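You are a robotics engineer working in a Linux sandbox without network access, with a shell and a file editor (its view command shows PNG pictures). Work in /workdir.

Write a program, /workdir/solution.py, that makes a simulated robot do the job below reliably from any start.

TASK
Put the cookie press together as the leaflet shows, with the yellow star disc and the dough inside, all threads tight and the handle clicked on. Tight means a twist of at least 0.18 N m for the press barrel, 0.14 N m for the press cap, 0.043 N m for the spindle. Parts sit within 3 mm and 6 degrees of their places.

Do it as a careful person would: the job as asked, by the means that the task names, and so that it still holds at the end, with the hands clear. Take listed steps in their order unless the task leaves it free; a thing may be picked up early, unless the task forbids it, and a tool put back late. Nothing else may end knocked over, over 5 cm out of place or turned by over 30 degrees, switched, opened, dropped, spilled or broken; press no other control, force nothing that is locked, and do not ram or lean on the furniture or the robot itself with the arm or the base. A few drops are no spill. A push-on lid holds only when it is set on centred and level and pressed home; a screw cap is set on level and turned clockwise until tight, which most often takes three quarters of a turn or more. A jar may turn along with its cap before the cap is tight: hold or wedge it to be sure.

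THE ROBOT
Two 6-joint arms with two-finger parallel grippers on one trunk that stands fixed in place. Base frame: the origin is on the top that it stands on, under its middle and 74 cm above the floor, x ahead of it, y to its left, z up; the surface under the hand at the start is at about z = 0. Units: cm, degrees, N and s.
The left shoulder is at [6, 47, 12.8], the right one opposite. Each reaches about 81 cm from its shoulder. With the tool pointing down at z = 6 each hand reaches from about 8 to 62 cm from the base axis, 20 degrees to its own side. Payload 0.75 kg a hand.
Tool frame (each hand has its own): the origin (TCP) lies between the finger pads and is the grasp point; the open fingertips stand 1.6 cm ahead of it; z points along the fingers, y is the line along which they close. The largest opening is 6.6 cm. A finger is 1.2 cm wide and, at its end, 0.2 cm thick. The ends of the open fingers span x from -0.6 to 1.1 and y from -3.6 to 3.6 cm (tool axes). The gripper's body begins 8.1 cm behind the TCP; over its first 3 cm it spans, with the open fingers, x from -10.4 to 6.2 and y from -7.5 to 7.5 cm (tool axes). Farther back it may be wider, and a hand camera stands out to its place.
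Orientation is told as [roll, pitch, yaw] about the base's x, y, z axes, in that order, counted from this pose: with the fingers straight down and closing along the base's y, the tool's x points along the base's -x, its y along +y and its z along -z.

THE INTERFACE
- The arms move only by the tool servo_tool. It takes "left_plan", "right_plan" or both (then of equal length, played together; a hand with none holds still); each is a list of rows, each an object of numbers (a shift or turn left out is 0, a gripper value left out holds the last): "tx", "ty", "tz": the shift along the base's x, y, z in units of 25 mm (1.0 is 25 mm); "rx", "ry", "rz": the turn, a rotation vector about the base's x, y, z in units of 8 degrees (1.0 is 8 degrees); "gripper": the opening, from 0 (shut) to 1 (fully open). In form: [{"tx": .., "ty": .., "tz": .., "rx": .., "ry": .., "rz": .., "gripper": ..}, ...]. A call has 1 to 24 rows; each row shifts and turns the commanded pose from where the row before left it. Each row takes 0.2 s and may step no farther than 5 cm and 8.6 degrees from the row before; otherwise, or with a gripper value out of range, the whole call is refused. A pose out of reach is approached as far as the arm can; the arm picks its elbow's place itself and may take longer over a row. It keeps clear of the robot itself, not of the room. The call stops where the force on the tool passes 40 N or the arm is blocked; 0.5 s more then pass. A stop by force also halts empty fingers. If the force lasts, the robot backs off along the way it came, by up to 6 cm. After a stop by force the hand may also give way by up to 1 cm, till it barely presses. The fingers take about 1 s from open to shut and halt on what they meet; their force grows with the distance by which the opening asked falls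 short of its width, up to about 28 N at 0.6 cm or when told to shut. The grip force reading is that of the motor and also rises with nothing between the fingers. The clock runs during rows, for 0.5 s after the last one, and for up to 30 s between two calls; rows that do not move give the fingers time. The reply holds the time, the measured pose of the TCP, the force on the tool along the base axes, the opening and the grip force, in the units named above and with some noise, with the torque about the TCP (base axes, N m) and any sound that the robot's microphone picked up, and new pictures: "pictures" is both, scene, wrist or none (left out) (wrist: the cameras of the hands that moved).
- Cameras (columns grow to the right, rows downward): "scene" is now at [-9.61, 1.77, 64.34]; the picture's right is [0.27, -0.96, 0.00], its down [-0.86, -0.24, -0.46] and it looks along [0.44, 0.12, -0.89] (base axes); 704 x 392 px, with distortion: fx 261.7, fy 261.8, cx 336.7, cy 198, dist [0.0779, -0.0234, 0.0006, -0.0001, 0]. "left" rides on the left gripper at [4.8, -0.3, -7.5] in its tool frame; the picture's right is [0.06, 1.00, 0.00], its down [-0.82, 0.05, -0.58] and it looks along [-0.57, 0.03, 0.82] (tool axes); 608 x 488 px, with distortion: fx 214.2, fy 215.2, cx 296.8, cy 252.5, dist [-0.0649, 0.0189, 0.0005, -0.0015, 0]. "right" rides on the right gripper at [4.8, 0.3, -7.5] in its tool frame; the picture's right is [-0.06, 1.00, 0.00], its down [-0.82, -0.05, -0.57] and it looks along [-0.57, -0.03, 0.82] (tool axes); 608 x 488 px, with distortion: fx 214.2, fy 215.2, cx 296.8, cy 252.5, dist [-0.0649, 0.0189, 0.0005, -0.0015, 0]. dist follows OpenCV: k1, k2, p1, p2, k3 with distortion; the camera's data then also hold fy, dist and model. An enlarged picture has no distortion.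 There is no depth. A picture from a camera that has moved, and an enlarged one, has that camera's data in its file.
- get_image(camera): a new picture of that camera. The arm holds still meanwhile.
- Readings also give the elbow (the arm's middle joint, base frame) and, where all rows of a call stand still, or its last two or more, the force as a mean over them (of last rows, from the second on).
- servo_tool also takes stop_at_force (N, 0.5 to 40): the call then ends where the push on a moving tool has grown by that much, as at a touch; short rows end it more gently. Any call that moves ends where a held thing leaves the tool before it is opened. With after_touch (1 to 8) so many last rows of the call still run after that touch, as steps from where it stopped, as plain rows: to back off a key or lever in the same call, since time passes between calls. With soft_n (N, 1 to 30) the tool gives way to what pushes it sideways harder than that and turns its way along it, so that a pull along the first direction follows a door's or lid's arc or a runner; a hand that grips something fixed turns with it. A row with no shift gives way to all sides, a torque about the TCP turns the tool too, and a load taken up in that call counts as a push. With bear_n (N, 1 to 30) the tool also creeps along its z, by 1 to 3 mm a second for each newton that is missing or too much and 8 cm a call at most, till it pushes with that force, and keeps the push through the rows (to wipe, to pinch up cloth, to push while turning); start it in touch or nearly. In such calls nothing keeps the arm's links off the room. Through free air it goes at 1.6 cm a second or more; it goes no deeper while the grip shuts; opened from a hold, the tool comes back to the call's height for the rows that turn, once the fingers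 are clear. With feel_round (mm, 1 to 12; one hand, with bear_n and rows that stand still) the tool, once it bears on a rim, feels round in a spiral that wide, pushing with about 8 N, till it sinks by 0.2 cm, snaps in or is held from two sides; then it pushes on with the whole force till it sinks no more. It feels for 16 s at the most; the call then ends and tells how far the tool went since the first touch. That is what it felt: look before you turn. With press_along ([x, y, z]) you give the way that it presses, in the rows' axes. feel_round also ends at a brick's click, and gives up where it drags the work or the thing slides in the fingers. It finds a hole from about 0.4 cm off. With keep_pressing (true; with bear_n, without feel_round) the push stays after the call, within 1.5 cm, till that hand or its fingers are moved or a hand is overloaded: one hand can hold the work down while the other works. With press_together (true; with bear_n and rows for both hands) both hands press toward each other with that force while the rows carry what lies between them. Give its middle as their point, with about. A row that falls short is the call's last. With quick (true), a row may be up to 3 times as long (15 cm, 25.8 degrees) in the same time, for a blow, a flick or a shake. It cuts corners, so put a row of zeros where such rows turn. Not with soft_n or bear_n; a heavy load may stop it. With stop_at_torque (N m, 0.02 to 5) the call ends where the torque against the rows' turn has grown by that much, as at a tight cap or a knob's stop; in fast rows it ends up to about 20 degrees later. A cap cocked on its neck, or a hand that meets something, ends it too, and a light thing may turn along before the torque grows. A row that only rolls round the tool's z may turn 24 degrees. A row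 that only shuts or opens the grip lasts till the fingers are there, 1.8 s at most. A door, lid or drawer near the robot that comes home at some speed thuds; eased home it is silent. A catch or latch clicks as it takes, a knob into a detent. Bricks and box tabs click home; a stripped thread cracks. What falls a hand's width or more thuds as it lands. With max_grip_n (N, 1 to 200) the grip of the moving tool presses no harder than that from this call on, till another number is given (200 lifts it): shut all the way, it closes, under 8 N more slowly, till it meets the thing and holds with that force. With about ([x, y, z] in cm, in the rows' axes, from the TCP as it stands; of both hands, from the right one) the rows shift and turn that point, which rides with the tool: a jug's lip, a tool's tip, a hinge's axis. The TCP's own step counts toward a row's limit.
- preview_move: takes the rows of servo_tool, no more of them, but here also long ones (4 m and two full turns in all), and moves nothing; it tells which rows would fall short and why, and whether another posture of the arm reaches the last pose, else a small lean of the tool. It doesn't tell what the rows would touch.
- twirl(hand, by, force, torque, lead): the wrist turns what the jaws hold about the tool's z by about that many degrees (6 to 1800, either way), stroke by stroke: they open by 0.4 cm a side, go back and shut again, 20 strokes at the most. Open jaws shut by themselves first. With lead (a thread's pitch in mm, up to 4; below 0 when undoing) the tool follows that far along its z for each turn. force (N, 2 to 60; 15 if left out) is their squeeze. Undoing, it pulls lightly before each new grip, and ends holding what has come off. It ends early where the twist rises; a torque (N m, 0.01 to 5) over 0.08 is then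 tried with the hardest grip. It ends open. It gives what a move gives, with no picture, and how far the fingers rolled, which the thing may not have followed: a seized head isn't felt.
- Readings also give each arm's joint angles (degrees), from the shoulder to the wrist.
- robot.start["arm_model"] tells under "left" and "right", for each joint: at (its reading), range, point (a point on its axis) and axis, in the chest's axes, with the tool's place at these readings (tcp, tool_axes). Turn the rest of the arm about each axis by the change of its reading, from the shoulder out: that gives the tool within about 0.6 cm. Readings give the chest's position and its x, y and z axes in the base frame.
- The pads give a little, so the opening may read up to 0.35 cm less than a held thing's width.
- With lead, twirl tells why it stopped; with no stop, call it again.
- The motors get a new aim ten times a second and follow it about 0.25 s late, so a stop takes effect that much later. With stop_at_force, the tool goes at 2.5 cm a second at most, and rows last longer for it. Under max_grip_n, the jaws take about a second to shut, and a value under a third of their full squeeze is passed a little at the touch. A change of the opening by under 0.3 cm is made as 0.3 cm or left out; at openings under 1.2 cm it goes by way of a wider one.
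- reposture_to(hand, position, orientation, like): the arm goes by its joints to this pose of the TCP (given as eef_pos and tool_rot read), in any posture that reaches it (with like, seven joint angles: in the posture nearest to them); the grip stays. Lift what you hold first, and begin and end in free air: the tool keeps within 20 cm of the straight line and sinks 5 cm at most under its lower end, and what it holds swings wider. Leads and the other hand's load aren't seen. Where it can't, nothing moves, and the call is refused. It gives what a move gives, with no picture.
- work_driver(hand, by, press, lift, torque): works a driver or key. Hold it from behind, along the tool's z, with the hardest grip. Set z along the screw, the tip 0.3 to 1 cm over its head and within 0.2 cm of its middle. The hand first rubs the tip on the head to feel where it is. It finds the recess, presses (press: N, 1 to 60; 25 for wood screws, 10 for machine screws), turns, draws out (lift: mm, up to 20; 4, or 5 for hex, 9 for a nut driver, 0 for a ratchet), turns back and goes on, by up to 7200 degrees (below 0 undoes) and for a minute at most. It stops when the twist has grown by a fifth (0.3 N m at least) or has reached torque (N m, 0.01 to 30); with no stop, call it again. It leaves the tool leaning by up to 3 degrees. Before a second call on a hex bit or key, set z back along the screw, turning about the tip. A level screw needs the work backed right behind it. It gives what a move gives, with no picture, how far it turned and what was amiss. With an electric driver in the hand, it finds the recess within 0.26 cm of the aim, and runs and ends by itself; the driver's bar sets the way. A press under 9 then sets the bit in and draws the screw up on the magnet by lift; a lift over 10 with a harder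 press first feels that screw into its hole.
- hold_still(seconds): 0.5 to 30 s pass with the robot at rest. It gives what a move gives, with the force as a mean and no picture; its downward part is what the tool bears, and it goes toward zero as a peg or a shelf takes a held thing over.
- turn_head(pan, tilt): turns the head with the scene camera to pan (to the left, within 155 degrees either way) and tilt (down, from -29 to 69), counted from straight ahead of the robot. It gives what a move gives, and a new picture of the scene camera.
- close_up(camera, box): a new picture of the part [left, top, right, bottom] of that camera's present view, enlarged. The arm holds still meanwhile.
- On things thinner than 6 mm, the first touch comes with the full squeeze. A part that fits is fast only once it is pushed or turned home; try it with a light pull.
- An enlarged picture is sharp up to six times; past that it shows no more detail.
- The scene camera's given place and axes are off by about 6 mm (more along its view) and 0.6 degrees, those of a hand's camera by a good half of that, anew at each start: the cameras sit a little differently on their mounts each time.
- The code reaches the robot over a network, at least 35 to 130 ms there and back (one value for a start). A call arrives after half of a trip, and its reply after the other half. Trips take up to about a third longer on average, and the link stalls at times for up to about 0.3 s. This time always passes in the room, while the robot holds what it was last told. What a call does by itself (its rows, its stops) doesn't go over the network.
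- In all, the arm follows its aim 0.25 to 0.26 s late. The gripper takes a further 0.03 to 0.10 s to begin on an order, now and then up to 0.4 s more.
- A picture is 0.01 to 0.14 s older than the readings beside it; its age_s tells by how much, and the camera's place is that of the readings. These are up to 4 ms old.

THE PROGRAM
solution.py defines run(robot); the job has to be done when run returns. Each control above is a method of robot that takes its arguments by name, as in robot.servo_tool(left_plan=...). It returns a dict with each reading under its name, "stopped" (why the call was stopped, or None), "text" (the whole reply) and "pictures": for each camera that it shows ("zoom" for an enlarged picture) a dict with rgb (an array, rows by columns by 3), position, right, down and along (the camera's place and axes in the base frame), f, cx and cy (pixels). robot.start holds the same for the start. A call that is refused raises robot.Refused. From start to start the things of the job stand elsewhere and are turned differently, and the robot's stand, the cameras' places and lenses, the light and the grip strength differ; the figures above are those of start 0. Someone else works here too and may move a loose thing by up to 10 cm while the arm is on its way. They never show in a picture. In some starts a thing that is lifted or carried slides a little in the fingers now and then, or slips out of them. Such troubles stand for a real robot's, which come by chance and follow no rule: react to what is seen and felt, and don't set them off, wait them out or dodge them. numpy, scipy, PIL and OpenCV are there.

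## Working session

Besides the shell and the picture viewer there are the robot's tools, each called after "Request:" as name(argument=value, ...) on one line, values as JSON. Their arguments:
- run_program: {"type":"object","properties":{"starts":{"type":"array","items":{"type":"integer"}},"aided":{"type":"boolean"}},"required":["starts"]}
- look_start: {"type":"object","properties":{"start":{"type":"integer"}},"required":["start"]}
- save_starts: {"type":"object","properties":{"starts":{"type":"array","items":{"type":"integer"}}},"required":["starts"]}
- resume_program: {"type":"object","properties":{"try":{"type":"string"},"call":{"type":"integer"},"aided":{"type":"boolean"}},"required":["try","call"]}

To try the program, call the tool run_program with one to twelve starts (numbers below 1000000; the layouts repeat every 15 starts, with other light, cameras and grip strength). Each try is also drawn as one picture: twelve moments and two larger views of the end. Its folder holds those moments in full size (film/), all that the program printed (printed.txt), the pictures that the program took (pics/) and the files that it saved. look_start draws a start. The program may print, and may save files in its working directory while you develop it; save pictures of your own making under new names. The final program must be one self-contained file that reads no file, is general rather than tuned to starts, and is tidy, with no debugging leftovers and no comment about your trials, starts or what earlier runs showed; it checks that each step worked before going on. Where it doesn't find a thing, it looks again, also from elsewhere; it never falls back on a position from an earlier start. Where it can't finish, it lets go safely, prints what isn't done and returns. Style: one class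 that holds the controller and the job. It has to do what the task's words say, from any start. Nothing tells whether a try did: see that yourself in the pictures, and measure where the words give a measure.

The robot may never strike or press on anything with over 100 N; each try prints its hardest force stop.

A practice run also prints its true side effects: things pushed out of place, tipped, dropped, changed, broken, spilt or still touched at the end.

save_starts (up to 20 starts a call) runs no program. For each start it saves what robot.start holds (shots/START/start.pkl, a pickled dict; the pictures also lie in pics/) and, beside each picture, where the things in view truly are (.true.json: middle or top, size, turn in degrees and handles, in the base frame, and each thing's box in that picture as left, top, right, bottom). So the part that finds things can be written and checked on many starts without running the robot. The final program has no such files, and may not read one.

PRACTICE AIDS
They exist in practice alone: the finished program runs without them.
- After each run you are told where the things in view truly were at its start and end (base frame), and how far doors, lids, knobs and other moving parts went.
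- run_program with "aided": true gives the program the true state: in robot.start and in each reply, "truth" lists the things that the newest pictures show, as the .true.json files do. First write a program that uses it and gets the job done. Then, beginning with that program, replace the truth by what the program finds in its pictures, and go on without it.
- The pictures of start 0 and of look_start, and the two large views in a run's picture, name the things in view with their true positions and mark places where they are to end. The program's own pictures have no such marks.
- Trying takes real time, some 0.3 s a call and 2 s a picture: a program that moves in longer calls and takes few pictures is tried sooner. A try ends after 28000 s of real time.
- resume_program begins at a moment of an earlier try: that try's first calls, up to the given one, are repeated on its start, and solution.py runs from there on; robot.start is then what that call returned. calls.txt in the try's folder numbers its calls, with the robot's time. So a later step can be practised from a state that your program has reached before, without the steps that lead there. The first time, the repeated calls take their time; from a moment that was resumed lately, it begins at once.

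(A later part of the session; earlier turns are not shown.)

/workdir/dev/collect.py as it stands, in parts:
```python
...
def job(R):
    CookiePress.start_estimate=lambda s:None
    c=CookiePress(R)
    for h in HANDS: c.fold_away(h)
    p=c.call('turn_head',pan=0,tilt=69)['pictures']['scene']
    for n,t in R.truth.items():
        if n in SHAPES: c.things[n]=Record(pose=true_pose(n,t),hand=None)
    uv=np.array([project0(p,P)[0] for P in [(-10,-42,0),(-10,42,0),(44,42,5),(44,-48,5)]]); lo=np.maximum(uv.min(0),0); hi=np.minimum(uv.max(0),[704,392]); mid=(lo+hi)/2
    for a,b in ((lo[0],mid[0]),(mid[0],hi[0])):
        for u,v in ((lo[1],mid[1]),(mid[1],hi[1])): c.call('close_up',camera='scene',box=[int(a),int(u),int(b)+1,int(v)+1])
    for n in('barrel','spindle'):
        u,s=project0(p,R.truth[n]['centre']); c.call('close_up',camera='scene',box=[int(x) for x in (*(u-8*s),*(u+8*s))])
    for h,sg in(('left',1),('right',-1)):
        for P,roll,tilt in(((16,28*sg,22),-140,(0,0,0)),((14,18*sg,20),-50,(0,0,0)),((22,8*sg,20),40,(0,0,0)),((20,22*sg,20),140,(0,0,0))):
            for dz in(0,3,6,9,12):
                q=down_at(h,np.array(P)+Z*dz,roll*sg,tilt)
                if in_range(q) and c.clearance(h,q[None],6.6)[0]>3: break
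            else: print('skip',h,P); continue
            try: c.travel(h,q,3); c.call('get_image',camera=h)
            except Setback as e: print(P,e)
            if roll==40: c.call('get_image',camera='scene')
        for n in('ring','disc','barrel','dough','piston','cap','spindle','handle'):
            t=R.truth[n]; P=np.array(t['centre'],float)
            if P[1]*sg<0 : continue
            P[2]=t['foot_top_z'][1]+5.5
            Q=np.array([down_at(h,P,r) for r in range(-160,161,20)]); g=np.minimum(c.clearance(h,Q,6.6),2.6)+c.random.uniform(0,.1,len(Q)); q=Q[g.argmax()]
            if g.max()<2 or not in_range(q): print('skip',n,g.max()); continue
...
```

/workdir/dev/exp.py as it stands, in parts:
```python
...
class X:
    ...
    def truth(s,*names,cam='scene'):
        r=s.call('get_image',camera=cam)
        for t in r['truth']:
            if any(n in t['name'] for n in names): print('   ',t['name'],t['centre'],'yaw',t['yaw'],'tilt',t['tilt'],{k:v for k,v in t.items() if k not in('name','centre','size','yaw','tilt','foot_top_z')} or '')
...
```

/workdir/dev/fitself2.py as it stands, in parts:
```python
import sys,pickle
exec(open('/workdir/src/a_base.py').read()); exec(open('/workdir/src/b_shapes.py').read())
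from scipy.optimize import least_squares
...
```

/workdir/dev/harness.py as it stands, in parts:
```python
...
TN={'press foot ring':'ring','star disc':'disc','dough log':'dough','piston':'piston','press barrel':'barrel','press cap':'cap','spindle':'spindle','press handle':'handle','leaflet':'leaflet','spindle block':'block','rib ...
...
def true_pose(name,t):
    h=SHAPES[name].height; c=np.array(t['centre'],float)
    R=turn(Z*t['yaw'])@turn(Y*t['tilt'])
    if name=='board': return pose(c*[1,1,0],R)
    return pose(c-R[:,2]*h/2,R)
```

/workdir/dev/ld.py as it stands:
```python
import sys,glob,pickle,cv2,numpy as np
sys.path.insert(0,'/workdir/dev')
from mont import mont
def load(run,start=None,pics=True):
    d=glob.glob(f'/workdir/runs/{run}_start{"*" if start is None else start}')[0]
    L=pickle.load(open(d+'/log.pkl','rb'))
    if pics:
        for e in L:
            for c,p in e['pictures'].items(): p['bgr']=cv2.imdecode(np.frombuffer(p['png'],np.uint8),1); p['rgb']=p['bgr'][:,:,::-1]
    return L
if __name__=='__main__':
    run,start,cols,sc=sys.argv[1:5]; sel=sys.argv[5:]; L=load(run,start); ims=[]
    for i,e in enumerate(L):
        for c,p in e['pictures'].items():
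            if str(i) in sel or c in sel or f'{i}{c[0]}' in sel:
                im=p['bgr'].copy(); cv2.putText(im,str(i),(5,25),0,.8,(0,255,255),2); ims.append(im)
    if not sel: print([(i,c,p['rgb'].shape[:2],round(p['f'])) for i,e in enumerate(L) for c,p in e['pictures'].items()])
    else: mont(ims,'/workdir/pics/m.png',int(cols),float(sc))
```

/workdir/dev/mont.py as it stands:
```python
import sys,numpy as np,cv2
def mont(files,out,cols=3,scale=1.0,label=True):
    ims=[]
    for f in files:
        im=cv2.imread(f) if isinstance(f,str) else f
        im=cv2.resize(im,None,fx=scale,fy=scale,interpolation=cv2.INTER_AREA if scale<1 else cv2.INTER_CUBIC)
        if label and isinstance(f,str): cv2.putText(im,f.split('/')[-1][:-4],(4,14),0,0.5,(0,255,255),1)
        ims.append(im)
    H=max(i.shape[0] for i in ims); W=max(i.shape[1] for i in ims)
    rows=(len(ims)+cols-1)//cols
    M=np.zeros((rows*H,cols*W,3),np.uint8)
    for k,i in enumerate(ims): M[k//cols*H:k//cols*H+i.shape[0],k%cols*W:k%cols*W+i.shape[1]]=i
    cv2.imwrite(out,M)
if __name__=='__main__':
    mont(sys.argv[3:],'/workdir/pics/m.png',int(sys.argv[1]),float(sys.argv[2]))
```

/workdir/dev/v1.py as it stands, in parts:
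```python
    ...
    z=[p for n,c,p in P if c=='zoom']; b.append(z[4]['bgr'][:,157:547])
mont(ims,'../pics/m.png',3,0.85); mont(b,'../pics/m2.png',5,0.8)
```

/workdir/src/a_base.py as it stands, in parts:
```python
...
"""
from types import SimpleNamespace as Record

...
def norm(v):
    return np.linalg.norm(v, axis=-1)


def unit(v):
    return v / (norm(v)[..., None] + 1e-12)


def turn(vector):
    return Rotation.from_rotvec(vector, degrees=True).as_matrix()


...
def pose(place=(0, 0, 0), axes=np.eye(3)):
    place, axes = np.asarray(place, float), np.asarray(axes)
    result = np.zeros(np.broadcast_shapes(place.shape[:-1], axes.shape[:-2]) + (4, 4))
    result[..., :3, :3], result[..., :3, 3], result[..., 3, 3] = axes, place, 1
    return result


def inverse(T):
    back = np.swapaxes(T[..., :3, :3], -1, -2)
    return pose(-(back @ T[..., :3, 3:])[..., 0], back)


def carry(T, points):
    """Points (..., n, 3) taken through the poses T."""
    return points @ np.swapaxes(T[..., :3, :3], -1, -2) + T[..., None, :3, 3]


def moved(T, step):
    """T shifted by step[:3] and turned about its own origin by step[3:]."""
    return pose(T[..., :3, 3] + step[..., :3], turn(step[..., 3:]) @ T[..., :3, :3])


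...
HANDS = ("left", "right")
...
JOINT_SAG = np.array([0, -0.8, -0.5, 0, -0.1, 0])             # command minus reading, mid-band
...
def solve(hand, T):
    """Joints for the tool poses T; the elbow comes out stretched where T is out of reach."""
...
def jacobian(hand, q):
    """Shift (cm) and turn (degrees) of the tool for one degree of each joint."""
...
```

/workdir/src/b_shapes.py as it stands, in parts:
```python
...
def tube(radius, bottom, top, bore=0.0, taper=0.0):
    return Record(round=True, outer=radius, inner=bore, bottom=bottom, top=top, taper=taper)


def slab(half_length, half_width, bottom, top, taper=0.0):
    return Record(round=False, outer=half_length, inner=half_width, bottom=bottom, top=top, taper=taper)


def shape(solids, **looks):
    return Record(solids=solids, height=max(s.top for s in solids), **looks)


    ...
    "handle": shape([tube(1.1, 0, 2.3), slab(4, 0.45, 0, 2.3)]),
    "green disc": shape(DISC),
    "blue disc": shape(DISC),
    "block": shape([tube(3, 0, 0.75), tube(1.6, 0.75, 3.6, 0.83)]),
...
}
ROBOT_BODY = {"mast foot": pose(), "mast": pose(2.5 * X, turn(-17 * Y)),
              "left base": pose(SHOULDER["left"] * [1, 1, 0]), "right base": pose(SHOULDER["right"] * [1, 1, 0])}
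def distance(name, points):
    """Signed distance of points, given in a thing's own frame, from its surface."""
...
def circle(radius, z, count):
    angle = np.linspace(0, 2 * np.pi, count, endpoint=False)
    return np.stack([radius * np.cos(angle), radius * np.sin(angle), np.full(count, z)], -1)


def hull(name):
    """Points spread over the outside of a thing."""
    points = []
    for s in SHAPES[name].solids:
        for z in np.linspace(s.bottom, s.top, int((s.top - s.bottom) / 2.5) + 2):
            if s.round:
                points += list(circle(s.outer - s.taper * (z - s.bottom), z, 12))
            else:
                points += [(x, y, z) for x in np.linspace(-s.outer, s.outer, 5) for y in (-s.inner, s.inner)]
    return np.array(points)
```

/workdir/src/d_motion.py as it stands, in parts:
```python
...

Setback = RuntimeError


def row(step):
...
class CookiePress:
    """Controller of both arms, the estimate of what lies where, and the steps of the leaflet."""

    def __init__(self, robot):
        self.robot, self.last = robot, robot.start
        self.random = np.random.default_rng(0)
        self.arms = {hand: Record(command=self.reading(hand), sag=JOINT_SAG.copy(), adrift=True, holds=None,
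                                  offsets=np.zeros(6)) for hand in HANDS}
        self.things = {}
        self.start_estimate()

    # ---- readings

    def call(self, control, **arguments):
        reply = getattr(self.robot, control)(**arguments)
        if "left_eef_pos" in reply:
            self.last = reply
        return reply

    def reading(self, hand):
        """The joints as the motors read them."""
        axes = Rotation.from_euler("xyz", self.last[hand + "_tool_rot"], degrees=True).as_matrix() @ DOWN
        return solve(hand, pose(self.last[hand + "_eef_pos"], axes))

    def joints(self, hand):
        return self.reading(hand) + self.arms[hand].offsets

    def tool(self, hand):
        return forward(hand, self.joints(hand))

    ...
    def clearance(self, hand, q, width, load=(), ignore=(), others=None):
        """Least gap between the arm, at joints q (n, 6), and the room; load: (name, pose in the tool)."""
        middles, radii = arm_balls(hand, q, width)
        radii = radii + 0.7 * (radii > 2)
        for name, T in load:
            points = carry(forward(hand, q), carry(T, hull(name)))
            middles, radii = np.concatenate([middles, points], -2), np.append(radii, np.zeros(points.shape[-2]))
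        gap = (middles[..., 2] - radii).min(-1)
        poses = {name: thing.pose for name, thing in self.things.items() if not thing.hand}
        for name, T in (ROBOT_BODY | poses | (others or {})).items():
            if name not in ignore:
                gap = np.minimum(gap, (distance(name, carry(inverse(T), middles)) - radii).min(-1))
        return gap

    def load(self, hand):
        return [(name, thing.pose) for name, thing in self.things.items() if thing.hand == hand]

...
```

View /workdir/pics/m.png

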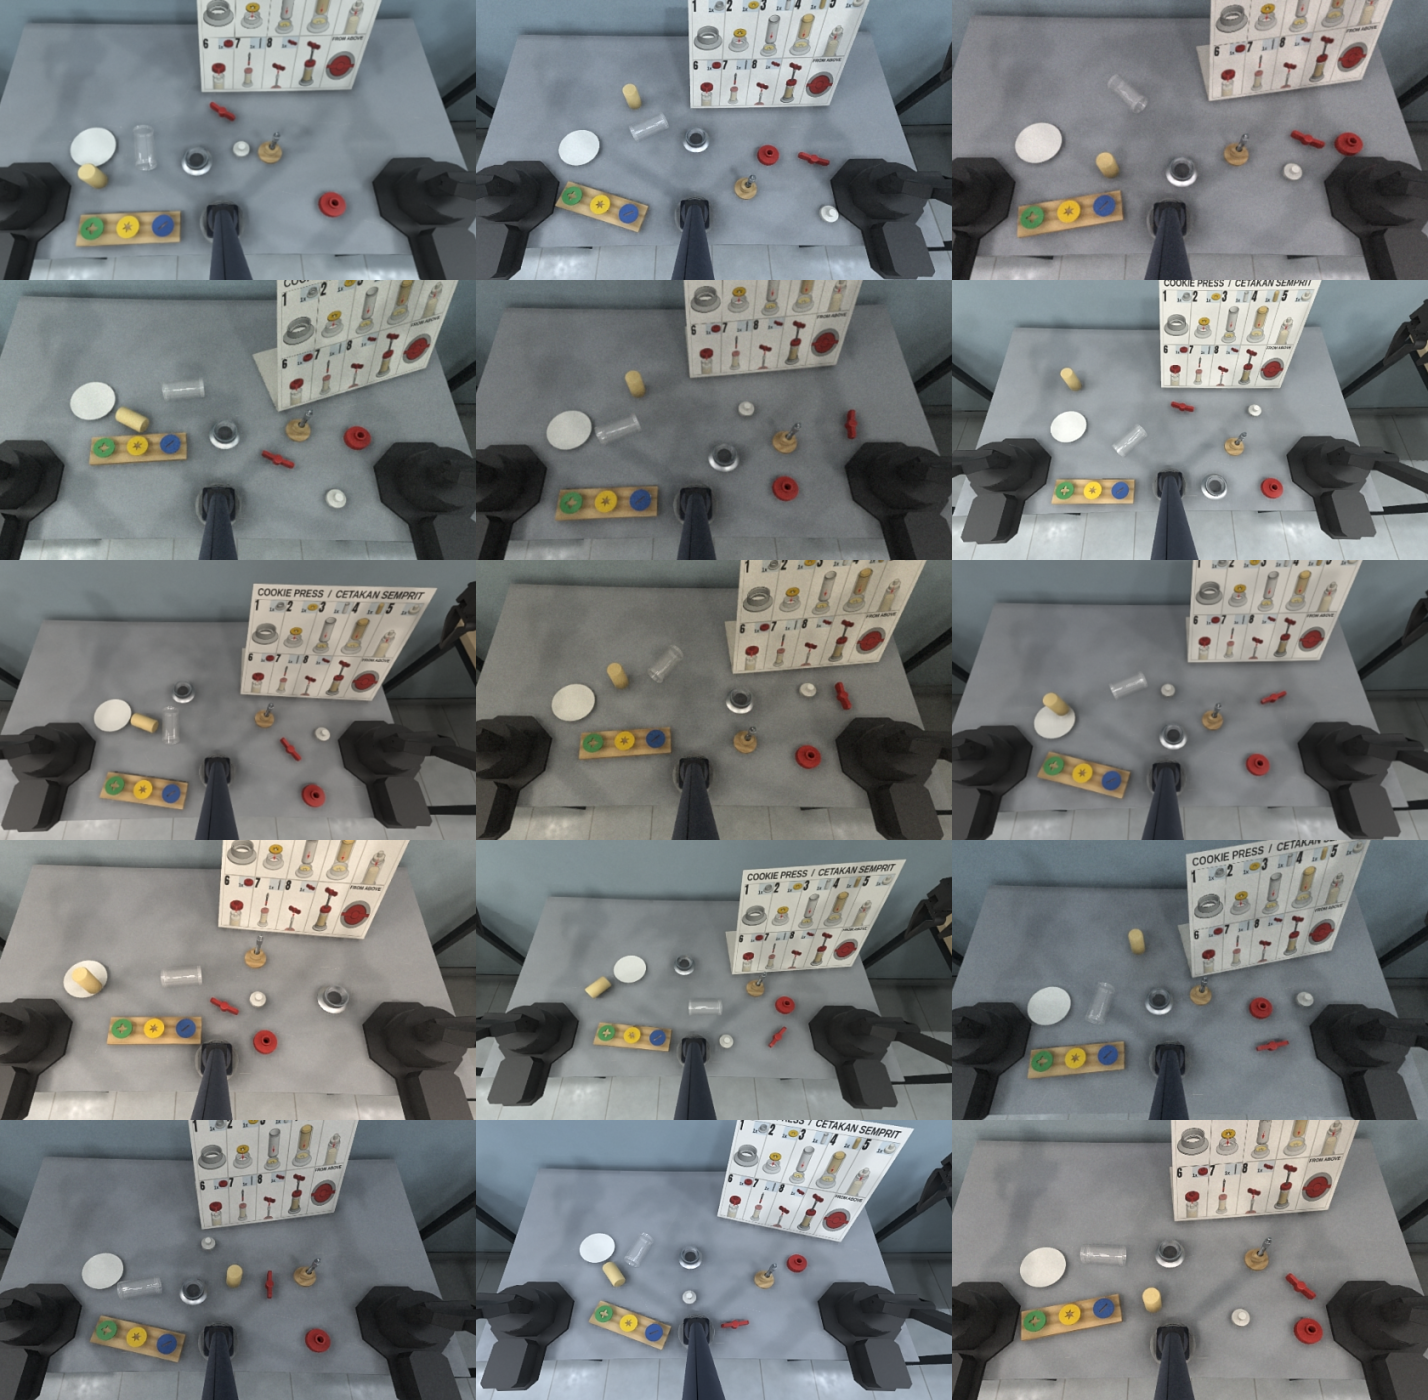

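View /workdir/pics/m2.png

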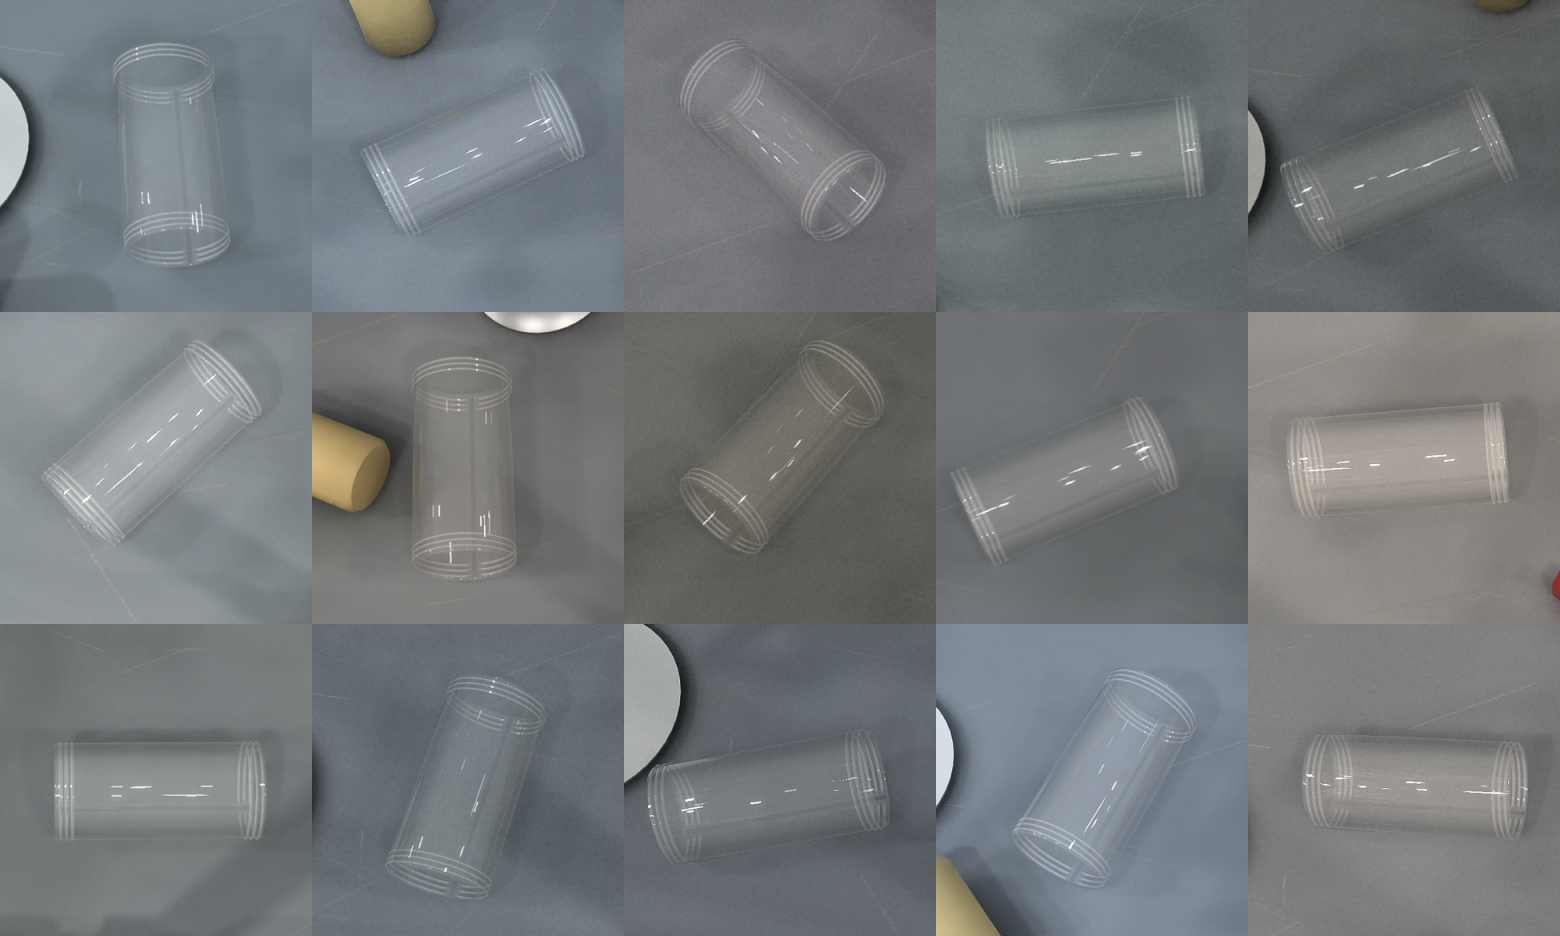

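```bash
cd /workdir/src && python3 - <<'EOF'
s=open('b_shapes.py').read()
a=s.index("def shape("); b=s.index("ROBOT_BODY")
s=s[:a]+'''def shape(solids, colour=None, rims=(), walls=(), lines=(), ridges=()):
    """Solids, colour and the edges that show: circles (radius, z), flanks (radius, z, z), straight
    lines (two ends) and bright circles. The origin is the middle of the underside, z the axis."""
    height = max(s.top for s in solids)
    size = max(np.hypot(np.hypot(s.outer, 0 if s.round else s.inner), max(s.top - height / 2, height / 2 - s.bottom))
               for s in solids)
    return Record(solids=solids, colour=colour, rims=rims, walls=walls, lines=np.array(lines), ridges=ridges,
                  height=height, size=size, middle=height / 2 * Z)


def loop(corners):
    return list(zip(corners, corners[1:] + corners[:1]))


def disc(colour):
    return shape([tube(2.45, 0, 0.4)], colour, rims=[(2.45, 0), (2.45, 0.4)])


# Ranges of log(red / green), log(green / blue) and log brightness, counted from the table's grey.
COLOURS = {
    "red": [(0.7, 3), (-0.5, 0.6), (-2, 0.5)],
    "yellow": [(0.05, 0.45), (0.75, 3), (-0.6, 1)],
    "green": [(-2, -0.35), (0.25, 1.5), (-1.2, 0.5)],
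    "blue": [(-1.2, -0.15), (-1.3, -0.3), (-1.2, 0.5)],
    "beige": [(0.08, 0.5), (0.28, 0.9), (-0.6, 1)],
    "white": [(-0.08, 0.16), (-0.06, 0.24), (0.1, 2)],
    "metal": [(-0.2, 0.15), (-0.2, 0.2), (-1.2, 2)],
    "clear": [(-3, 3), (-3, 3), (-0.6, 2)],
}
WING = [(-3.5, 2.05), (3.5, 2.05), (4, 1.55), (4, 0.5), (3.5, 0), (-3.5, 0), (-4, 0.5), (-4, 1.55)]
ARM_BASE = [tube(11.8, 0, 2.2), tube(9.8, 2.2, 7.5), tube(5.5, 7.5, 12)]
SHAPES = {
    "ring": shape([tube(4.0, 0, 0.3, 1.83), tube(4.0, 0.3, 1.1, 1.83, 1.3), tube(2.95, 1.1, 2.7, 2.53)], "metal",
                  rims=[(4.0, 0.3), (2.95, 1.1), (2.95, 2.7), (2.67, 2.7), (1.83, 1.1)], walls=[(2.95, 1.1, 2.7)]),
    "disc": disc("yellow"),
    "barrel": shape([tube(2.5, 0, 10.5, 2.2)], "clear", walls=[(2.5, 1.2, 9.3)],
                    ridges=[(2.5, z) for z in (0.15, 0.45, 0.75, 9.6, 9.9, 10.2)]),
    "dough": shape([tube(2.0, 0, 7.2)], "beige", rims=[(2.0, 0.1), (2.0, 7.1)], walls=[(2.0, 0, 7.2)]),
    "piston": shape([tube(2.1, 0, 1.2), tube(0.9, 1.2, 2.7)], "white",
                    rims=[(2.1, 0), (2.1, 1.2), (0.9, 1.2), (0.9, 2.7)], walls=[(2.1, 0, 1.2), (0.9, 1.2, 2.7)]),
    "cap": shape([tube(2.9, 0, 1.65, 0.8), tube(1.2, 1.65, 2.6, 0.8)], "red",
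                 rims=[(2.9, 0), (2.88, 1.65), (1.2, 1.65), (1.2, 2.6), (0.8, 2.6)], walls=[(2.9, 0, 1.65)]),
    "spindle": shape([tube(0.6, 0, 6.8), tube(0.8, 6.8, 8.8), tube(0.4, 8.8, 10)], "metal",
                     rims=[(0.6, 0), (0.8, 6.8), (0.8, 8.8), (0.4, 10)],
                     walls=[(0.6, 0, 6.8), (0.8, 6.8, 8.8), (0.4, 8.8, 10)]),
    "handle": shape([tube(1.1, 0, 2.3), slab(3.8, 0.45, 0, 2.05)], "red", rims=[(1.1, 0), (1.1, 2.3)],
                    walls=[(1.1, 0, 2.3)], lines=[edge for y in (-0.45, 0.45) for edge in loop([(x, y, z) for x, z in WING])]
                    + [((x, -0.45, z), (x, 0.45, z)) for x, z in WING]),
    "green disc": disc("green"),
    "blue disc": disc("blue"),
    "block": shape([tube(3, 0, 0.75), tube(1.6, 0.75, 3.6, 0.83)], "beige",
                   rims=[(3, 0), (3, 0.75), (1.6, 0.75), (1.6, 3.6), (0.83, 3.6)], walls=[(1.6, 0.75, 3.6)]),
    "saucer": shape([tube(5.6, 0, 0.7)], "white", rims=[(5.6, 0.7)]),
    "board": shape([slab(11.5, 3.5, 0, 1.2)]),
    "leaflet": shape([slab(21, 9.65, 0, 26.5, 0.364)], "white",
                     lines=loop([(-21, -9.65, 0), (21, -9.65, 0), (21, 0, 26.5), (-21, 0, 26.5)])),
    "mast foot": shape([tube(5.3, 0, 6)]),
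    "mast": shape([tube(2.3, 0, 62)]),
    "left base": shape(ARM_BASE),
    "right base": shape(ARM_BASE),
}
'''+s[b:]
open('b_shapes.py','w').write(s)
EOF
cat > c_vision.py <<'EOF'

# ---------------------------------------------------------------- pictures

def outline(name, eye):
    """Points along a thing's edges as an eye in its frame sees them, their directions, and which are bright lines."""
    looks, points, ways = SHAPES[name], [], []
    spacing = max(0.45, looks.size / 16)
    for radius, z in [*looks.rims, *looks.ridges]:
        points.append(circle(radius, z, 10 + int(4 * radius / spacing)))
        ways.append(np.cross(Z, points[-1]))
    bright = np.concatenate([np.full(len(p), k >= len(looks.rims)) for k, p in enumerate(points)] + [[]])
    lines = list(looks.lines)
    for radius, bottom, top in looks.walls:
        aside = np.degrees(np.arccos(min(radius / (norm(eye[:2]) + 1e-9), 1)))
        for angle in (aside, -aside) if aside else ():
            foot = turn(angle * Z) @ unit(eye * [1, 1, 0]) * radius
            lines.append((foot + bottom * Z, foot + top * Z))
    for a, b in lines:
        count = int(norm(b - a) / spacing) + 1
        points.append(a + np.outer((np.arange(count) + 0.5) / count, b - a))
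        ways.append(np.tile(b - a, (count, 1)))
    points = np.vstack(points)
    return points, unit(np.vstack(ways)), np.r_[bright, np.zeros(len(points) - len(bright))] > 0


def shaded(points, eye, blockers):
    """Which points are hidden from the eye by blockers, a list of (name, pose)."""
    rays, hidden = unit(eye - points), np.zeros(len(points), bool)
    for name, T in blockers:
        looks = SHAPES[name]
        offset = T[:3, 3] + T[:3, :3] @ looks.middle - points
        along = (offset * rays).sum(1)
        half = np.sqrt(np.maximum(looks.size ** 2 - norm(offset) ** 2 + along ** 2, 0))
        near = ~hidden & (half > 0) & (along + half > 0.1)
        if looks.colour != "clear" and near.any():
            first, last = np.maximum(along - half, 0.1)[near], np.minimum(along + half, norm(eye - points))[near]
            reach = first[:, None] + np.outer(last - first, np.linspace(0, 1, 36) ** 1.4)
            probes = points[near, None] + reach[..., None] * rays[near, None]
            hidden[near] = (distance(name, carry(inverse(T), probes)) < -0.04).any(1)
    return hidden


def pixels(picture, points):
    """Where points of the camera's frame appear in a picture."""
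    x, y = np.moveaxis(np.clip(points[..., :2] / np.maximum(points[..., 2:], 1e-3), -3, 3), -1, 0)
    k1, k2, p1, p2, k3 = picture.get("dist", np.zeros(5))
    r2 = x * x + y * y
    swell = 1 + r2 * (k1 + r2 * (k2 + r2 * k3))
    swell = np.where(r2 < 3.5, swell, 2)
    u = x * swell + 2 * p1 * x * y + p2 * (r2 + 2 * x * x)
    v = y * swell + 2 * p2 * x * y + p1 * (r2 + 2 * y * y)
    return np.stack([picture["f"] * u + picture["cx"], picture.get("fy", picture["f"]) * v + picture["cy"]], -1)


def sample(image, places, border=cv2.BORDER_REPLICATE):
    return cv2.remap(image, places.astype(np.float32), None, cv2.INTER_LINEAR, borderMode=border)


def blur(image, sigma):
    return cv2.GaussianBlur(image, (0, 0), sigma)


def view_of(camera, picture):
    """A picture with the table's grey, by which colours are judged, and the part that the black robot leaves free."""
    rgb = cv2.medianBlur(np.ascontiguousarray(picture["rgb"]), 5).astype(np.float32) + 1
    light, rows = rgb.mean(2), len(rgb)
    upper = rgb[:rows // 2, 100:-100] if camera in HANDS else rgb[rows // 4:3 * rows // 4, 200:-200]
    plain = upper[(upper.max(2) < 1.45 * upper.min(2)) & (upper.mean(2) > 0.55 * np.percentile(light, 80))]
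    grey = np.median(plain, axis=0)
    dark = cv2.morphologyEx((rgb.max(2) < 0.5 * grey.max()).astype(np.uint8), cv2.MORPH_OPEN, np.ones((3, 3)))
    _, labels, stats, _ = cv2.connectedComponentsWithStats(dark)
    robot = dark * (stats[labels, cv2.CC_STAT_AREA] > 5000)
    free = cv2.erode(1 - robot, np.ones((7, 7)), borderType=cv2.BORDER_CONSTANT, borderValue=0)
    return Record(camera=camera, pictures=[picture], grey=grey, free=free.astype(np.float32))


def cut(view, middle, half, scale):
    """The view as a camera would show it that looks straight at middle: 2 * half cm wide, scale pixels to a cm."""
    depth, ahead = norm(middle), unit(middle)
    right = unit(np.cross(Y, ahead))
    axes, centre = np.stack([right, np.cross(ahead, right), ahead], 1), int(half * scale)
    u, v = np.meshgrid(*[np.arange(-centre, centre + 1) / scale] * 2)
    rays = np.stack([u, v, np.full_like(u, depth)], -1) @ axes.T
    for k, picture in enumerate(view.pictures):
        places, native = pixels(picture, rays), picture["f"] / middle[2]
        inside = ((places > 1) & (places < np.array(picture["rgb"].shape[1::-1]) - 2)).all(-1)
        if k == 0:
            image, free = np.ones_like(rays, np.float32), sample(view.free, places, cv2.BORDER_CONSTANT) > 0.9
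            sharpness = native
        if inside.any():
            source = (picture["rgb"] / view.grey).astype(np.float32)
            image[inside] = sample(blur(source, max(0.4 * native / scale, 0.3)), places)[inside]
            sharpness = native if inside[centre, centre] else sharpness
    return Record(image=image, free=free, frame=pose(axes=axes), depth=depth, scale=scale, centre=centre,
                  sharpness=sharpness)


def spots(patch, points):
    """Where points of a patch's frame appear in it."""
    return patch.centre + patch.scale * patch.depth * points[..., :2] / points[..., 2:]


def drawn(patch, name, T, blockers):
    """The edges of a thing at T that nothing hides: points (patch frame), spots, normals, brightness flags."""
    points, ways, bright = outline(name, inverse(T)[:3, 3])
    points, ways = carry(T, points), ways @ T[:3, :3].T
    own = ~shaded(points, np.zeros(3), [(name, T)])
    keep = own & ~shaded(points, np.zeros(3), blockers)
    at = spots(patch, points[keep])
    normals = unit(spots(patch, points[keep] + 0.01 * ways[keep]) - at)[:, ::-1] * [1, -1]
    return Record(points=points[keep], at=at, normals=normals, bright=bright[keep], whole=own.sum())


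def grain(patch):
    """For each pixel: how clearly an edge runs there (two planes, for twice its angle), and whether it shows."""
    image = blur(np.log(patch.image + 0.25), 0.9)
    gx, gy = cv2.Sobel(image, -1, 1, 0) / 8, cv2.Sobel(image, -1, 0, 1) / 8
    xx, yy, xy = (gx * gx).mean(2), (gy * gy).mean(2), (gx * gy).mean(2)
    return np.dstack([xx - yy, 2 * xy]) * (patch.free / (xx + yy + 0.012 ** 2))[..., None]


def tint(patch, colour):
    """For each pixel: how well it agrees with a colour."""
    red, green, blue = np.moveaxis(np.log(blur(patch.image, 0.9) + 0.03), -1, 0)
    match = patch.free * 1.0
    for value, (low, high) in zip((red - green, green - blue, (red + green + blue) / 3), COLOURS[colour]):
        match *= np.clip(1 - np.maximum(low - value, value - high) / 0.08, 0, 1)
    return match


def scores(patch, name, T, blockers, shifts):
    """How well a thing at T explains a patch, for each whole-pixel shift of its image, and how much of it shows."""
    if not hasattr(patch, "grain"):
        patch.grain, patch.tints = grain(patch), {}
    colour = SHAPES[name].colour
    if colour not in patch.tints:
        patch.tints[colour] = tint(patch, colour)

    def under(image, at):
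        u, v = np.moveaxis(np.clip(np.rint(at).astype(int) + shifts[:, None], 0, len(image) - 1), -1, 0)
        return image[v, u]

    edges = drawn(patch, name, T, blockers)
    nx, ny = edges.normals.T
    along = (under(patch.grain, edges.at) * np.stack([nx * nx - ny * ny, 2 * nx * ny], -1)).sum((1, 2))
    seen = under(patch.free, edges.at).sum(1)
    body = carry(T, flesh(name))
    body = spots(patch, body[~shaded(body, np.zeros(3), blockers)])
    coloured = (under(patch.tints[colour], body).sum(1) + 0.5) / (under(patch.free, body).sum(1) + 1)
    return along / (seen + 0.15 * edges.whole) * np.minimum(coloured / 0.7, 1), seen / edges.whole


def lever(arm):
    """Takes a shift and turn of a frame to those of a point that lies arm away from its origin."""
    return np.block([[np.eye(3), np.radians(np.cross(np.eye(3), arm).T)], [np.zeros((3, 3)), np.eye(3)]])


def moved_about(T, step, point):
    return moved(T, lever(np.zeros(3)) @ np.r_[step[:3] + (turn(step[3:]) - np.eye(3)) @ (T[:3, 3] - point), step[3:]])


def snap(patch, edges, reach):
    """For each edge point: how far (cm) along its normal the nearest clear edge lies, and a weight."""
    offsets = np.arange(-np.ceil(reach * patch.scale) - 3, np.ceil(reach * patch.scale) + 3.1)
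    places = edges.at[:, None] + offsets[:, None] * edges.normals[:, None]
    aside = edges.normals[:, None, ::-1] * [1, -1] * 0.12 * patch.scale
    profile = sum(sample(patch.image, places + k * aside) for k in (-1, 0, 1)) / 3
    light = profile.mean(2)
    step = norm(profile[:, 3:-1] - profile[:, 1:-3]) / np.sqrt(3)
    ridge = light[:, 2:-2] - np.maximum(light[:, 4:], light[:, :-4]) * 0.5 - 0.25 * (light[:, 4:] + light[:, :-4])
    strength, offsets = np.where(edges.bright[:, None], ridge * 1.5, step), offsets[3:-3]
    before, here, after = strength[:, :-2], strength[:, 1:-1], strength[:, 2:]
    worth = (here >= before) * (here >= after) * np.clip(here, 0, 0.12) * np.exp(-1.4 * (offsets / patch.scale / reach) ** 2)
    best = np.arange(len(worth)), worth.argmax(1)
    between = 0.5 * (before - after)[best] / np.minimum((before - 2 * here + after)[best], -1e-6)
    free = sample(patch.free.astype(np.float32), edges.at[None])[0] > 0.9
    weight = free * (worth[best] > 0.004) * np.clip(here[best] / 0.06, 0, 1)
    return (offsets[best[1]] + np.clip(between, -1, 1)) / patch.scale, weight, free


def fit(patch, name, T, blockers, prior, step):
    """Refine the step (shift and turn about its middle) that lays a thing's edges on a patch's.

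    Returns the step, the information matrix and vector of the measurement, and the share of edges that fit."""
    middle = carry(T, SHAPES[name].middle[None])[0]
    noise = 0.02 + 0.35 / patch.sharpness
    for reach in noise * np.array([2, 2, 2, 2, 2, 2]) + np.array([0.22, 0.14, 0.08, 0.04, 0.03, 0.03]) * 20 / patch.scale:
        edges = drawn(patch, name, moved_about(T, step, middle), blockers)
        if len(edges.at) < 8:
            return step, np.zeros((6, 6)), np.zeros(6), 0
        miss, weight, free = snap(patch, edges, reach)
        depth = edges.points[:, 2:]
        push = np.hstack([edges.normals, -(edges.normals * edges.points[:, :2]).sum(1, keepdims=True) / depth])
        push *= patch.depth / depth
        J = np.hstack([push, np.radians(np.cross(edges.points - middle - step[:3], push))])
        target = miss + J @ step
        for _ in range(3):
            left = (target - J @ step) / max(noise, 0.3 * reach)
            weights = weight / (1 + left ** 2) / (2 * noise) ** 2
            information, pull = J.T @ (J * weights[:, None]), J.T @ (target * weights)
            step = prior @ np.linalg.solve(information @ prior + np.eye(6), pull)
    close = np.abs(target - J @ step) < 1.5 * noise
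    return step, information, pull, (close * np.minimum(2 * weight, 1)).sum() / max(free.sum(), 8)

EOF
python3 - <<'EOF'
s=open('/workdir/src/b_shapes.py').read()
s+='''

@cache
def flesh(name):
    """Points spread through the inside of a thing."""
    looks = SHAPES[name]
    points = looks.middle + np.random.default_rng(0).uniform(-1, 1, (20000, 3)) * looks.size
    return points[distance(name, points) < -0.1][:50]

'''
s=s.replace("def hull(name):","@cache\ndef hull(name):").replace("\n\n\n\n@cache","\n\n\n@cache")
open('/workdir/src/b_shapes.py','w').write(s)
s=open('/workdir/src/a_base.py').read()
s=s.replace("from types import","from functools import cache\nfrom types import")
open('/workdir/src/a_base.py','w').write(s)
s=open('/workdir/src/c_vision.py').read()
s=s.replace("moved(T, lever(np.zeros(3)) @ np.r_","moved(T, np.r_")
open('/workdir/src/c_vision.py','w').write(s)

s=open('/workdir/src/d_motion.py').read()
a=s.index("    def __init__"); b=s.index("    # ---- readings")
s=s[:a]+'''    def __init__(self, robot):
        self.robot, self.last = robot, robot.start
        self.random = np.random.default_rng(0)
        self.arms = {hand: Record(command=self.reading(hand), sag=JOINT_SAG.copy(), adrift=True, offsets=np.zeros(6),
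                                  seen_at=self.reading(hand)) for hand in HANDS}
        self.frames = {}
        self.slots = {name: slice(6 * k, 6 * k + 6) for k, name in enumerate([*HANDS, *CAMERAS.values(), *SHAPES])}
        self.covariance = np.zeros((6 * len(self.slots),) * 2)
        for hand in HANDS:
            self.doubt(hand, [1.3] * 6)
            mount = inverse(self.tool(hand)) @ camera_pose(robot.start["pictures"][hand])
            self.put(CAMERAS[hand], mount, [0.3] * 3 + [0.35] * 3, hand)

'''+s[b:]
s=s.replace('''        poses = {name: thing.pose for name, thing in self.things.items() if not thing.hand}
        for name, T in (ROBOT_BODY | poses | (others or {})).items():
            if name not in ignore:''','''        for name, T in (ROBOT_BODY | self.things() | (others or {})).items():
            if name not in ignore and not self.rides_on(name, hand):''')
s=s.replace('''        return [(name, thing.pose) for name, thing in self.things.items() if thing.hand == hand]''','''        back = inverse(self.tool(hand))
        return [(name, back @ T) for name, T in self.things().items() if self.rides_on(name, hand)]''')
s=s.replace("Setback = RuntimeError\n",'''Setback = RuntimeError
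CAMERAS = {"left": "left camera", "right": "right camera", "scene": "scene camera"}
''')
open('/workdir/src/d_motion.py','w').write(s)
s=open('/workdir/src/c_vision.py').read()
s=s.replace('''def pixels(''','''def camera_pose(picture):
    axes = np.array([picture["right"], picture["down"], picture["along"]], float).T
    return pose(picture["position"], Rotation.from_matrix(axes).as_matrix())


def pixels(''')
open('/workdir/src/c_vision.py','w').write(s)
EOF
cat > e_see.py <<'EOF'
    # ---- what lies where: a tree of frames, with one Kalman filter over them and the joints' offsets

    def put(self, name, T, spread, parent=None):
        """Enter a frame afresh, with its pose in its parent and the standard deviations of that."""
        slot = self.slots[name]
        self.frames[name] = Record(pose=T, parent=parent)
        self.covariance[slot], self.covariance[:, slot] = 0, 0
        self.doubt(name, spread)

    def doubt(self, name, spread):
        self.covariance[self.slots[name], self.slots[name]] += np.diag(np.square(spread))

    def where(self, name):
        if name is None or name in HANDS:
            return self.tool(name) if name else np.eye(4)
        return self.where(self.frames[name].parent) @ self.frames[name].pose

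    def things(self):
        return {name: self.where(name) for name in self.frames if name in SHAPES}

    def middle(self, name):
        return carry(self.where(name), SHAPES[name].middle[None])[0]

    def rides_on(self, name, bearer):
        while name in self.frames and name != bearer:
            name = self.frames[name].parent
        return name == bearer

    def sway(self, name, point):
        """How a point that rides on a frame shifts and turns with each entry of the filter's state."""
        if name is None:
            return np.zeros((6, len(self.covariance)))
        parent = None if name in HANDS else self.frames[name].parent
        own = jacobian(name, self.joints(name)) if name in HANDS else np.kron(np.eye(2), self.where(parent)[:3, :3])
        J = self.sway(parent, point)
        J[:, self.slots[name]] += lever(point - self.where(name)[:3, 3]) @ own
        return J

    def correct(self, J, information, pull):
        """Take in a measurement of J times the state's error."""
        gain = self.covariance @ J.T @ np.linalg.inv(information @ J @ self.covariance @ J.T + np.eye(len(J)))
        change = gain @ pull
        self.covariance -= gain @ information @ J @ self.covariance
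        self.covariance = (self.covariance + self.covariance.T) / 2
        for hand, arm in self.arms.items():
            arm.offsets += change[self.slots[hand]]
        for name, frame in self.frames.items():
            frame.pose = moved(frame.pose, change[self.slots[name]])

    # ---- looking

    def look(self, camera):
        if camera in HANDS:
            arm = self.arms[camera]
            self.doubt(camera, 0.06 * np.sqrt(np.minimum(np.abs(self.reading(camera) - arm.seen_at) / 20, 1)))
            arm.seen_at = self.reading(camera)
        return view_of(camera, self.call("get_image", camera=camera)["pictures"][camera])

    def enlarge(self, view, points):
        """Add to a view a sharper picture of the part that shows these points."""
        whole = view.pictures[0]
        places = pixels(whole, carry(inverse(self.where(CAMERAS[view.camera])), points))
        low, high = np.maximum(places.min(0), 0), np.minimum(places.max(0), whole["rgb"].shape[1::-1])
        if (high - low).min() > 12:
            box = [int(edge) for edge in (*low, *high)]
            view.pictures.append(self.call("close_up", camera=view.camera, box=box)["pictures"]["zoom"])

    def blockers(self, frame, name):
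        back = inverse(frame)
        return [(other, back @ T) for other, T in self.things().items() if other != name]

    def match(self, view, name):
        """Fit a thing to a view, as far from its estimate as the filter allows; None if too little of it shows."""
        looks, camera, middle = SHAPES[name], self.where(CAMERAS[view.camera]), self.middle(name)
        ahead = carry(inverse(camera), middle[None])[0]
        if ahead[2] < 0.45 * norm(ahead):
            return None
        J = self.sway(name, middle) - self.sway(CAMERAS[view.camera], middle)
        wander = np.sqrt(np.linalg.eigvalsh(J[:3] @ self.covariance @ J[:3].T)[-1])
        size = looks.size * norm(ahead) / max(norm(ahead) - looks.size, 0.6 * norm(ahead))
        rough = cut(view, ahead, size + 3.5 * wander + 0.8, min(9, 80 / looks.size))
        frame = camera @ rough.frame
        J = np.kron(np.eye(2), frame[:3, :3].T) @ J
        T, blockers, prior = inverse(frame) @ self.where(name), self.blockers(frame, name), J @ self.covariance @ J.T
        span = np.arange(-int((3.5 * wander + 0.3) * rough.scale), (3.5 * wander + 0.3) * rough.scale)
        shifts = np.stack(np.meshgrid(span, span), -1).reshape(-1, 2)
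        lateral = np.linalg.inv(prior[:2, :2] + 0.07 ** 2 * np.eye(2))
        surprise = ((shifts @ lateral) * shifts).sum(1) / rough.scale ** 2
        shifts, surprise = shifts[surprise < 13].astype(int), surprise[surprise < 13]
        score, seen = scores(rough, name, T, blockers, shifts)
        if seen[surprise.argmin()] < 0.25:
            return None
        step = prior[:, :2] @ lateral @ shifts[(score - 0.004 * surprise).argmax()] / rough.scale
        fine = cut(view, ahead, size + norm(step[:2]) + 1, np.clip(1.3 * rough.sharpness, 10, 24) * rough.scale / 9)
        fine.image = blur(fine.image, 0.8)
        step, information, pull, share = fit(fine, name, T, blockers, prior, step)
        T = moved_about(T, step, rough.depth * Z)
        score, seen = scores(rough, name, T, blockers, np.zeros((1, 2), int))
        floor = np.diag(np.square([0.015, 0.015, 0.012 * rough.depth, 1, 1, 0.5]) + np.r_[[(0.15 / rough.sharpness) ** 2] * 2, [0] * 4])
        soften = np.linalg.inv(np.eye(6) + information @ floor)
        information, pull = soften @ information, soften @ pull
        left = pull - information @ prior @ np.linalg.solve(information @ prior + np.eye(6), pull)
        return Record(J=J, information=information, pull=pull, score=score[0], share=share, seen=seen[0],
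                      surprise=left @ prior @ left, pose=frame @ T, patch=fine, T=T, blockers=blockers)

EOF
cat > ../dev/off.py <<'EOF'
import sys,glob,time
from ld import *
src=''.join(open(f).read() for f in sorted(glob.glob('/workdir/src/*.py')))+open('/workdir/dev/harness.py').read()
open('/tmp/sol_dev.py','w').write(src); exec(compile(src,'/tmp/sol_dev.py','exec'))
DATA=[(('034' if s<23 else '035'),s) for s in range(15,30)]
def picture_of(p,m,zoom=1.,lab=''):
    im=np.clip(p.image[:,:,::-1]*135,0,255).astype(np.uint8); im[~p.free]//=2
    k=zoom/len(im); im=cv2.resize(im,(int(zoom),int(zoom)),interpolation=cv2.INTER_CUBIC)
    for name,T,bl in m:
        e=drawn(p,name,T,bl)
        for u in (e.at+.5)*k-.5: cv2.circle(im,(int(u[0]*16),int(u[1]*16)),12,(0,255,0),-1,cv2.LINE_AA,4)
    cv2.putText(im,lab,(2,12),0,.4,(0,255,255),1); return im
def groups(L):
    G=[]; last=None; truth={}
    for i,e in enumerate(L):
        if 'left_eef_pos' in e: last=e
        for t in e.get('truth') or []: truth[TN[t['name']]]=t
        for c,p in e['pictures'].items():
            if c=='zoom': G[-1].view.pictures.append(p)
            elif i>0: G.append(Record(i=i,view=view_of(c,p),last=last,truth=dict(truth)))
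    return G
EOF
cat > ../dev/e1.py <<'EOF'
from off import *
# fit with truth as prior: check shapes and calibration
ims=[]
for r,s in DATA[int(sys.argv[1]):int(sys.argv[2])]:
    L=load(r,s); G=groups(L); c=CookiePress(Record(start=L[0])); t0=time.time()
    c.put('scene camera',camera_pose(G[0].view.pictures[0]),[.6,.6,.8,.6,.6,.6])
    for n,t in G[0].truth.items(): c.put(n,true_pose(n,t),[.05,.05,.02,.1,.1,2] if n not in('barrel','dough') else [.3,.3,.05,.1,.1,2])
    for g in G:
        c.last=g.last; o=''
        if g.view.camera in HANDS: c.doubt(g.view.camera,[.06]*6)
        for n in('disc','green disc','blue disc','cap','saucer','block','ring','piston','handle','dough','spindle','barrel','leaflet'):
            m=c.match(g.view,n) if n in c.frames else None
            if m is None: continue
            o+=' %s %.2f/%.2f/%.0f'%(n[:4],m.score,m.share,m.surprise)
            if m.score>.25 and m.share>.4 and n not in('leaflet','barrel'): c.correct(m.J,m.information,m.pull)
            if g.i==G[0].i or (len(g.view.pictures)>1 and m.patch.sharpness>25): ims.append(picture_of(m.patch,[(n,m.T,m.blockers)],300,n))
        print(g.i,g.view.camera[0],o)
    print(c.arms['left'].offsets,c.arms['right'].offsets,time.time()-t0)
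mont(ims[:25],'../pics/m.png',5,1)
EOF
cd ../dev && python3 e1.py 0 1
```

```text
5 s  disc 0.85/0.90/1 gree 0.83/0.82/1 cap 0.80/0.84/0 sauc 0.85/1.00/0 bloc 0.64/0.93/1 ring 0.76/0.84/0 pist 0.75/0.77/1 hand 0.54/0.73/1 doug 0.74/0.79/0 spin 0.35/0.70/0 barr 0.22/0.65/1 leaf 0.64/0.50/2
14 l  disc 0.82/0.77/0 gree 0.01/0.75/0 sauc 0.86/1.00/0 doug 0.69/0.62/1 barr 0.08/0.28/3
17 l  sauc 0.86/1.00/1 ring 0.54/0.59/0 hand 0.53/0.66/1 doug 0.77/0.77/0 barr 0.12/0.19/1 leaf 0.53/0.41/1
20 l  disc 0.76/0.67/1 cap 0.60/0.80/3 bloc 0.62/0.91/0 ring 0.70/0.74/0 pist 0.59/0.74/0 hand 0.56/0.78/0 spin 0.40/0.70/0 barr 0.05/0.22/6
21 s  disc 0.79/0.88/0 gree 0.77/0.96/0 cap 0.70/0.93/0 sauc 0.84/1.00/0 bloc 0.53/0.76/0 ring 0.55/0.68/0 pist 0.60/0.69/0 hand 0.46/0.66/0 doug 0.66/0.68/0 spin 0.35/0.70/0 barr 0.12/0.32/0 leaf 0.60/0.37/1
24 l  disc 0.76/0.74/0 gree 0.49/0.81/0 sauc 0.84/1.00/0 ring 0.75/0.75/0 pist 0.63/0.75/0 doug 0.68/0.74/0 barr 0.05/0.15/6
27 l  cap 0.64/0.90/0 bloc 0.65/0.95/0 ring 0.69/0.81/2 pist 0.66/0.81/0 hand 0.58/0.68/0 spin 0.33/0.61/0
31 l  disc 0.84/0.82/1 gree 0.83/1.00/1 ring 0.62/0.99/1
36 l  disc 0.68/0.68/1 sauc 0.86/1.00/1 doug 0.67/0.66/0 barr 0.09/0.75/0
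41 l  disc 0.78/0.77/1 sauc 0.86/1.00/1 doug 0.71/0.81/1
48 r  cap 0.67/0.93/0
51 r  cap 0.65/0.64/1 sauc 0.77/1.00/2 bloc 0.66/0.77/7 pist 0.57/0.74/1 hand 0.49/0.73/1 spin 0.46/0.77/0 leaf 0.37/0.50/1
54 r  disc 0.13/0.79/4 gree 0.04/0.87/3 sauc 0.85/1.00/1 bloc 0.58/0.83/29 ring 0.67/0.86/1 pist 0.63/0.70/0 hand 0.59/0.79/0 doug 0.61/0.57/1 spin 0.20/0.82/0 barr 0.02/0.31/0
55 s  disc 0.80/0.94/0 gree 0.79/0.94/0 cap 0.72/0.90/0 sauc 0.84/1.00/0 bloc 0.54/0.78/0 ring 0.58/0.72/0 pist 0.65/0.74/0 hand 0.48/0.71/0 doug 0.66/0.68/0 spin 0.34/0.72/0 barr 0.19/0.38/0 leaf 0.45/0.21/1
58 r  cap 0.53/0.94/1 bloc 0.54/0.71/14 ring 0.71/0.85/1 pist 0.63/0.76/0 spin 0.35/0.68/2
61 r  sauc 0.73/1.00/1 bloc 0.68/0.92/1 ring 0.46/0.91/1 pist 0.56/0.64/0 hand 0.50/0.69/0 spin 0.30/0.67/0 barr 0.13/0.56/0
65 r  cap 0.78/0.70/4 sauc 0.81/0.98/1 bloc 0.58/0.88/1 ring 0.60/0.70/0 pist 0.35/0.89/0 doug 0.54/0.67/1 spin 0.22/0.45/0 barr 0.04/0.27/2
69 r  disc 0.18/0.83/2 gree 0.05/0.75/2 cap 0.73/0.96/2 bloc 0.66/0.91/2 ring 0.56/0.82/0 pist 0.60/0.59/0 hand 0.50/0.68/0 spin 0.37/0.79/0 barr 0.00/0.39/1
73 r  disc 0.58/0.85/1 gree 0.55/0.80/0 ring 0.69/0.89/1 pist 0.48/0.92/0 hand 0.57/0.62/3 barr 0.01/0.28/5
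[ 0.06 -0.28  0.28  0.59  0.14  1.12] [ 0.69  0.41 -0.33 -0.77 -0.9  -1.97] 7.607969760894775
```

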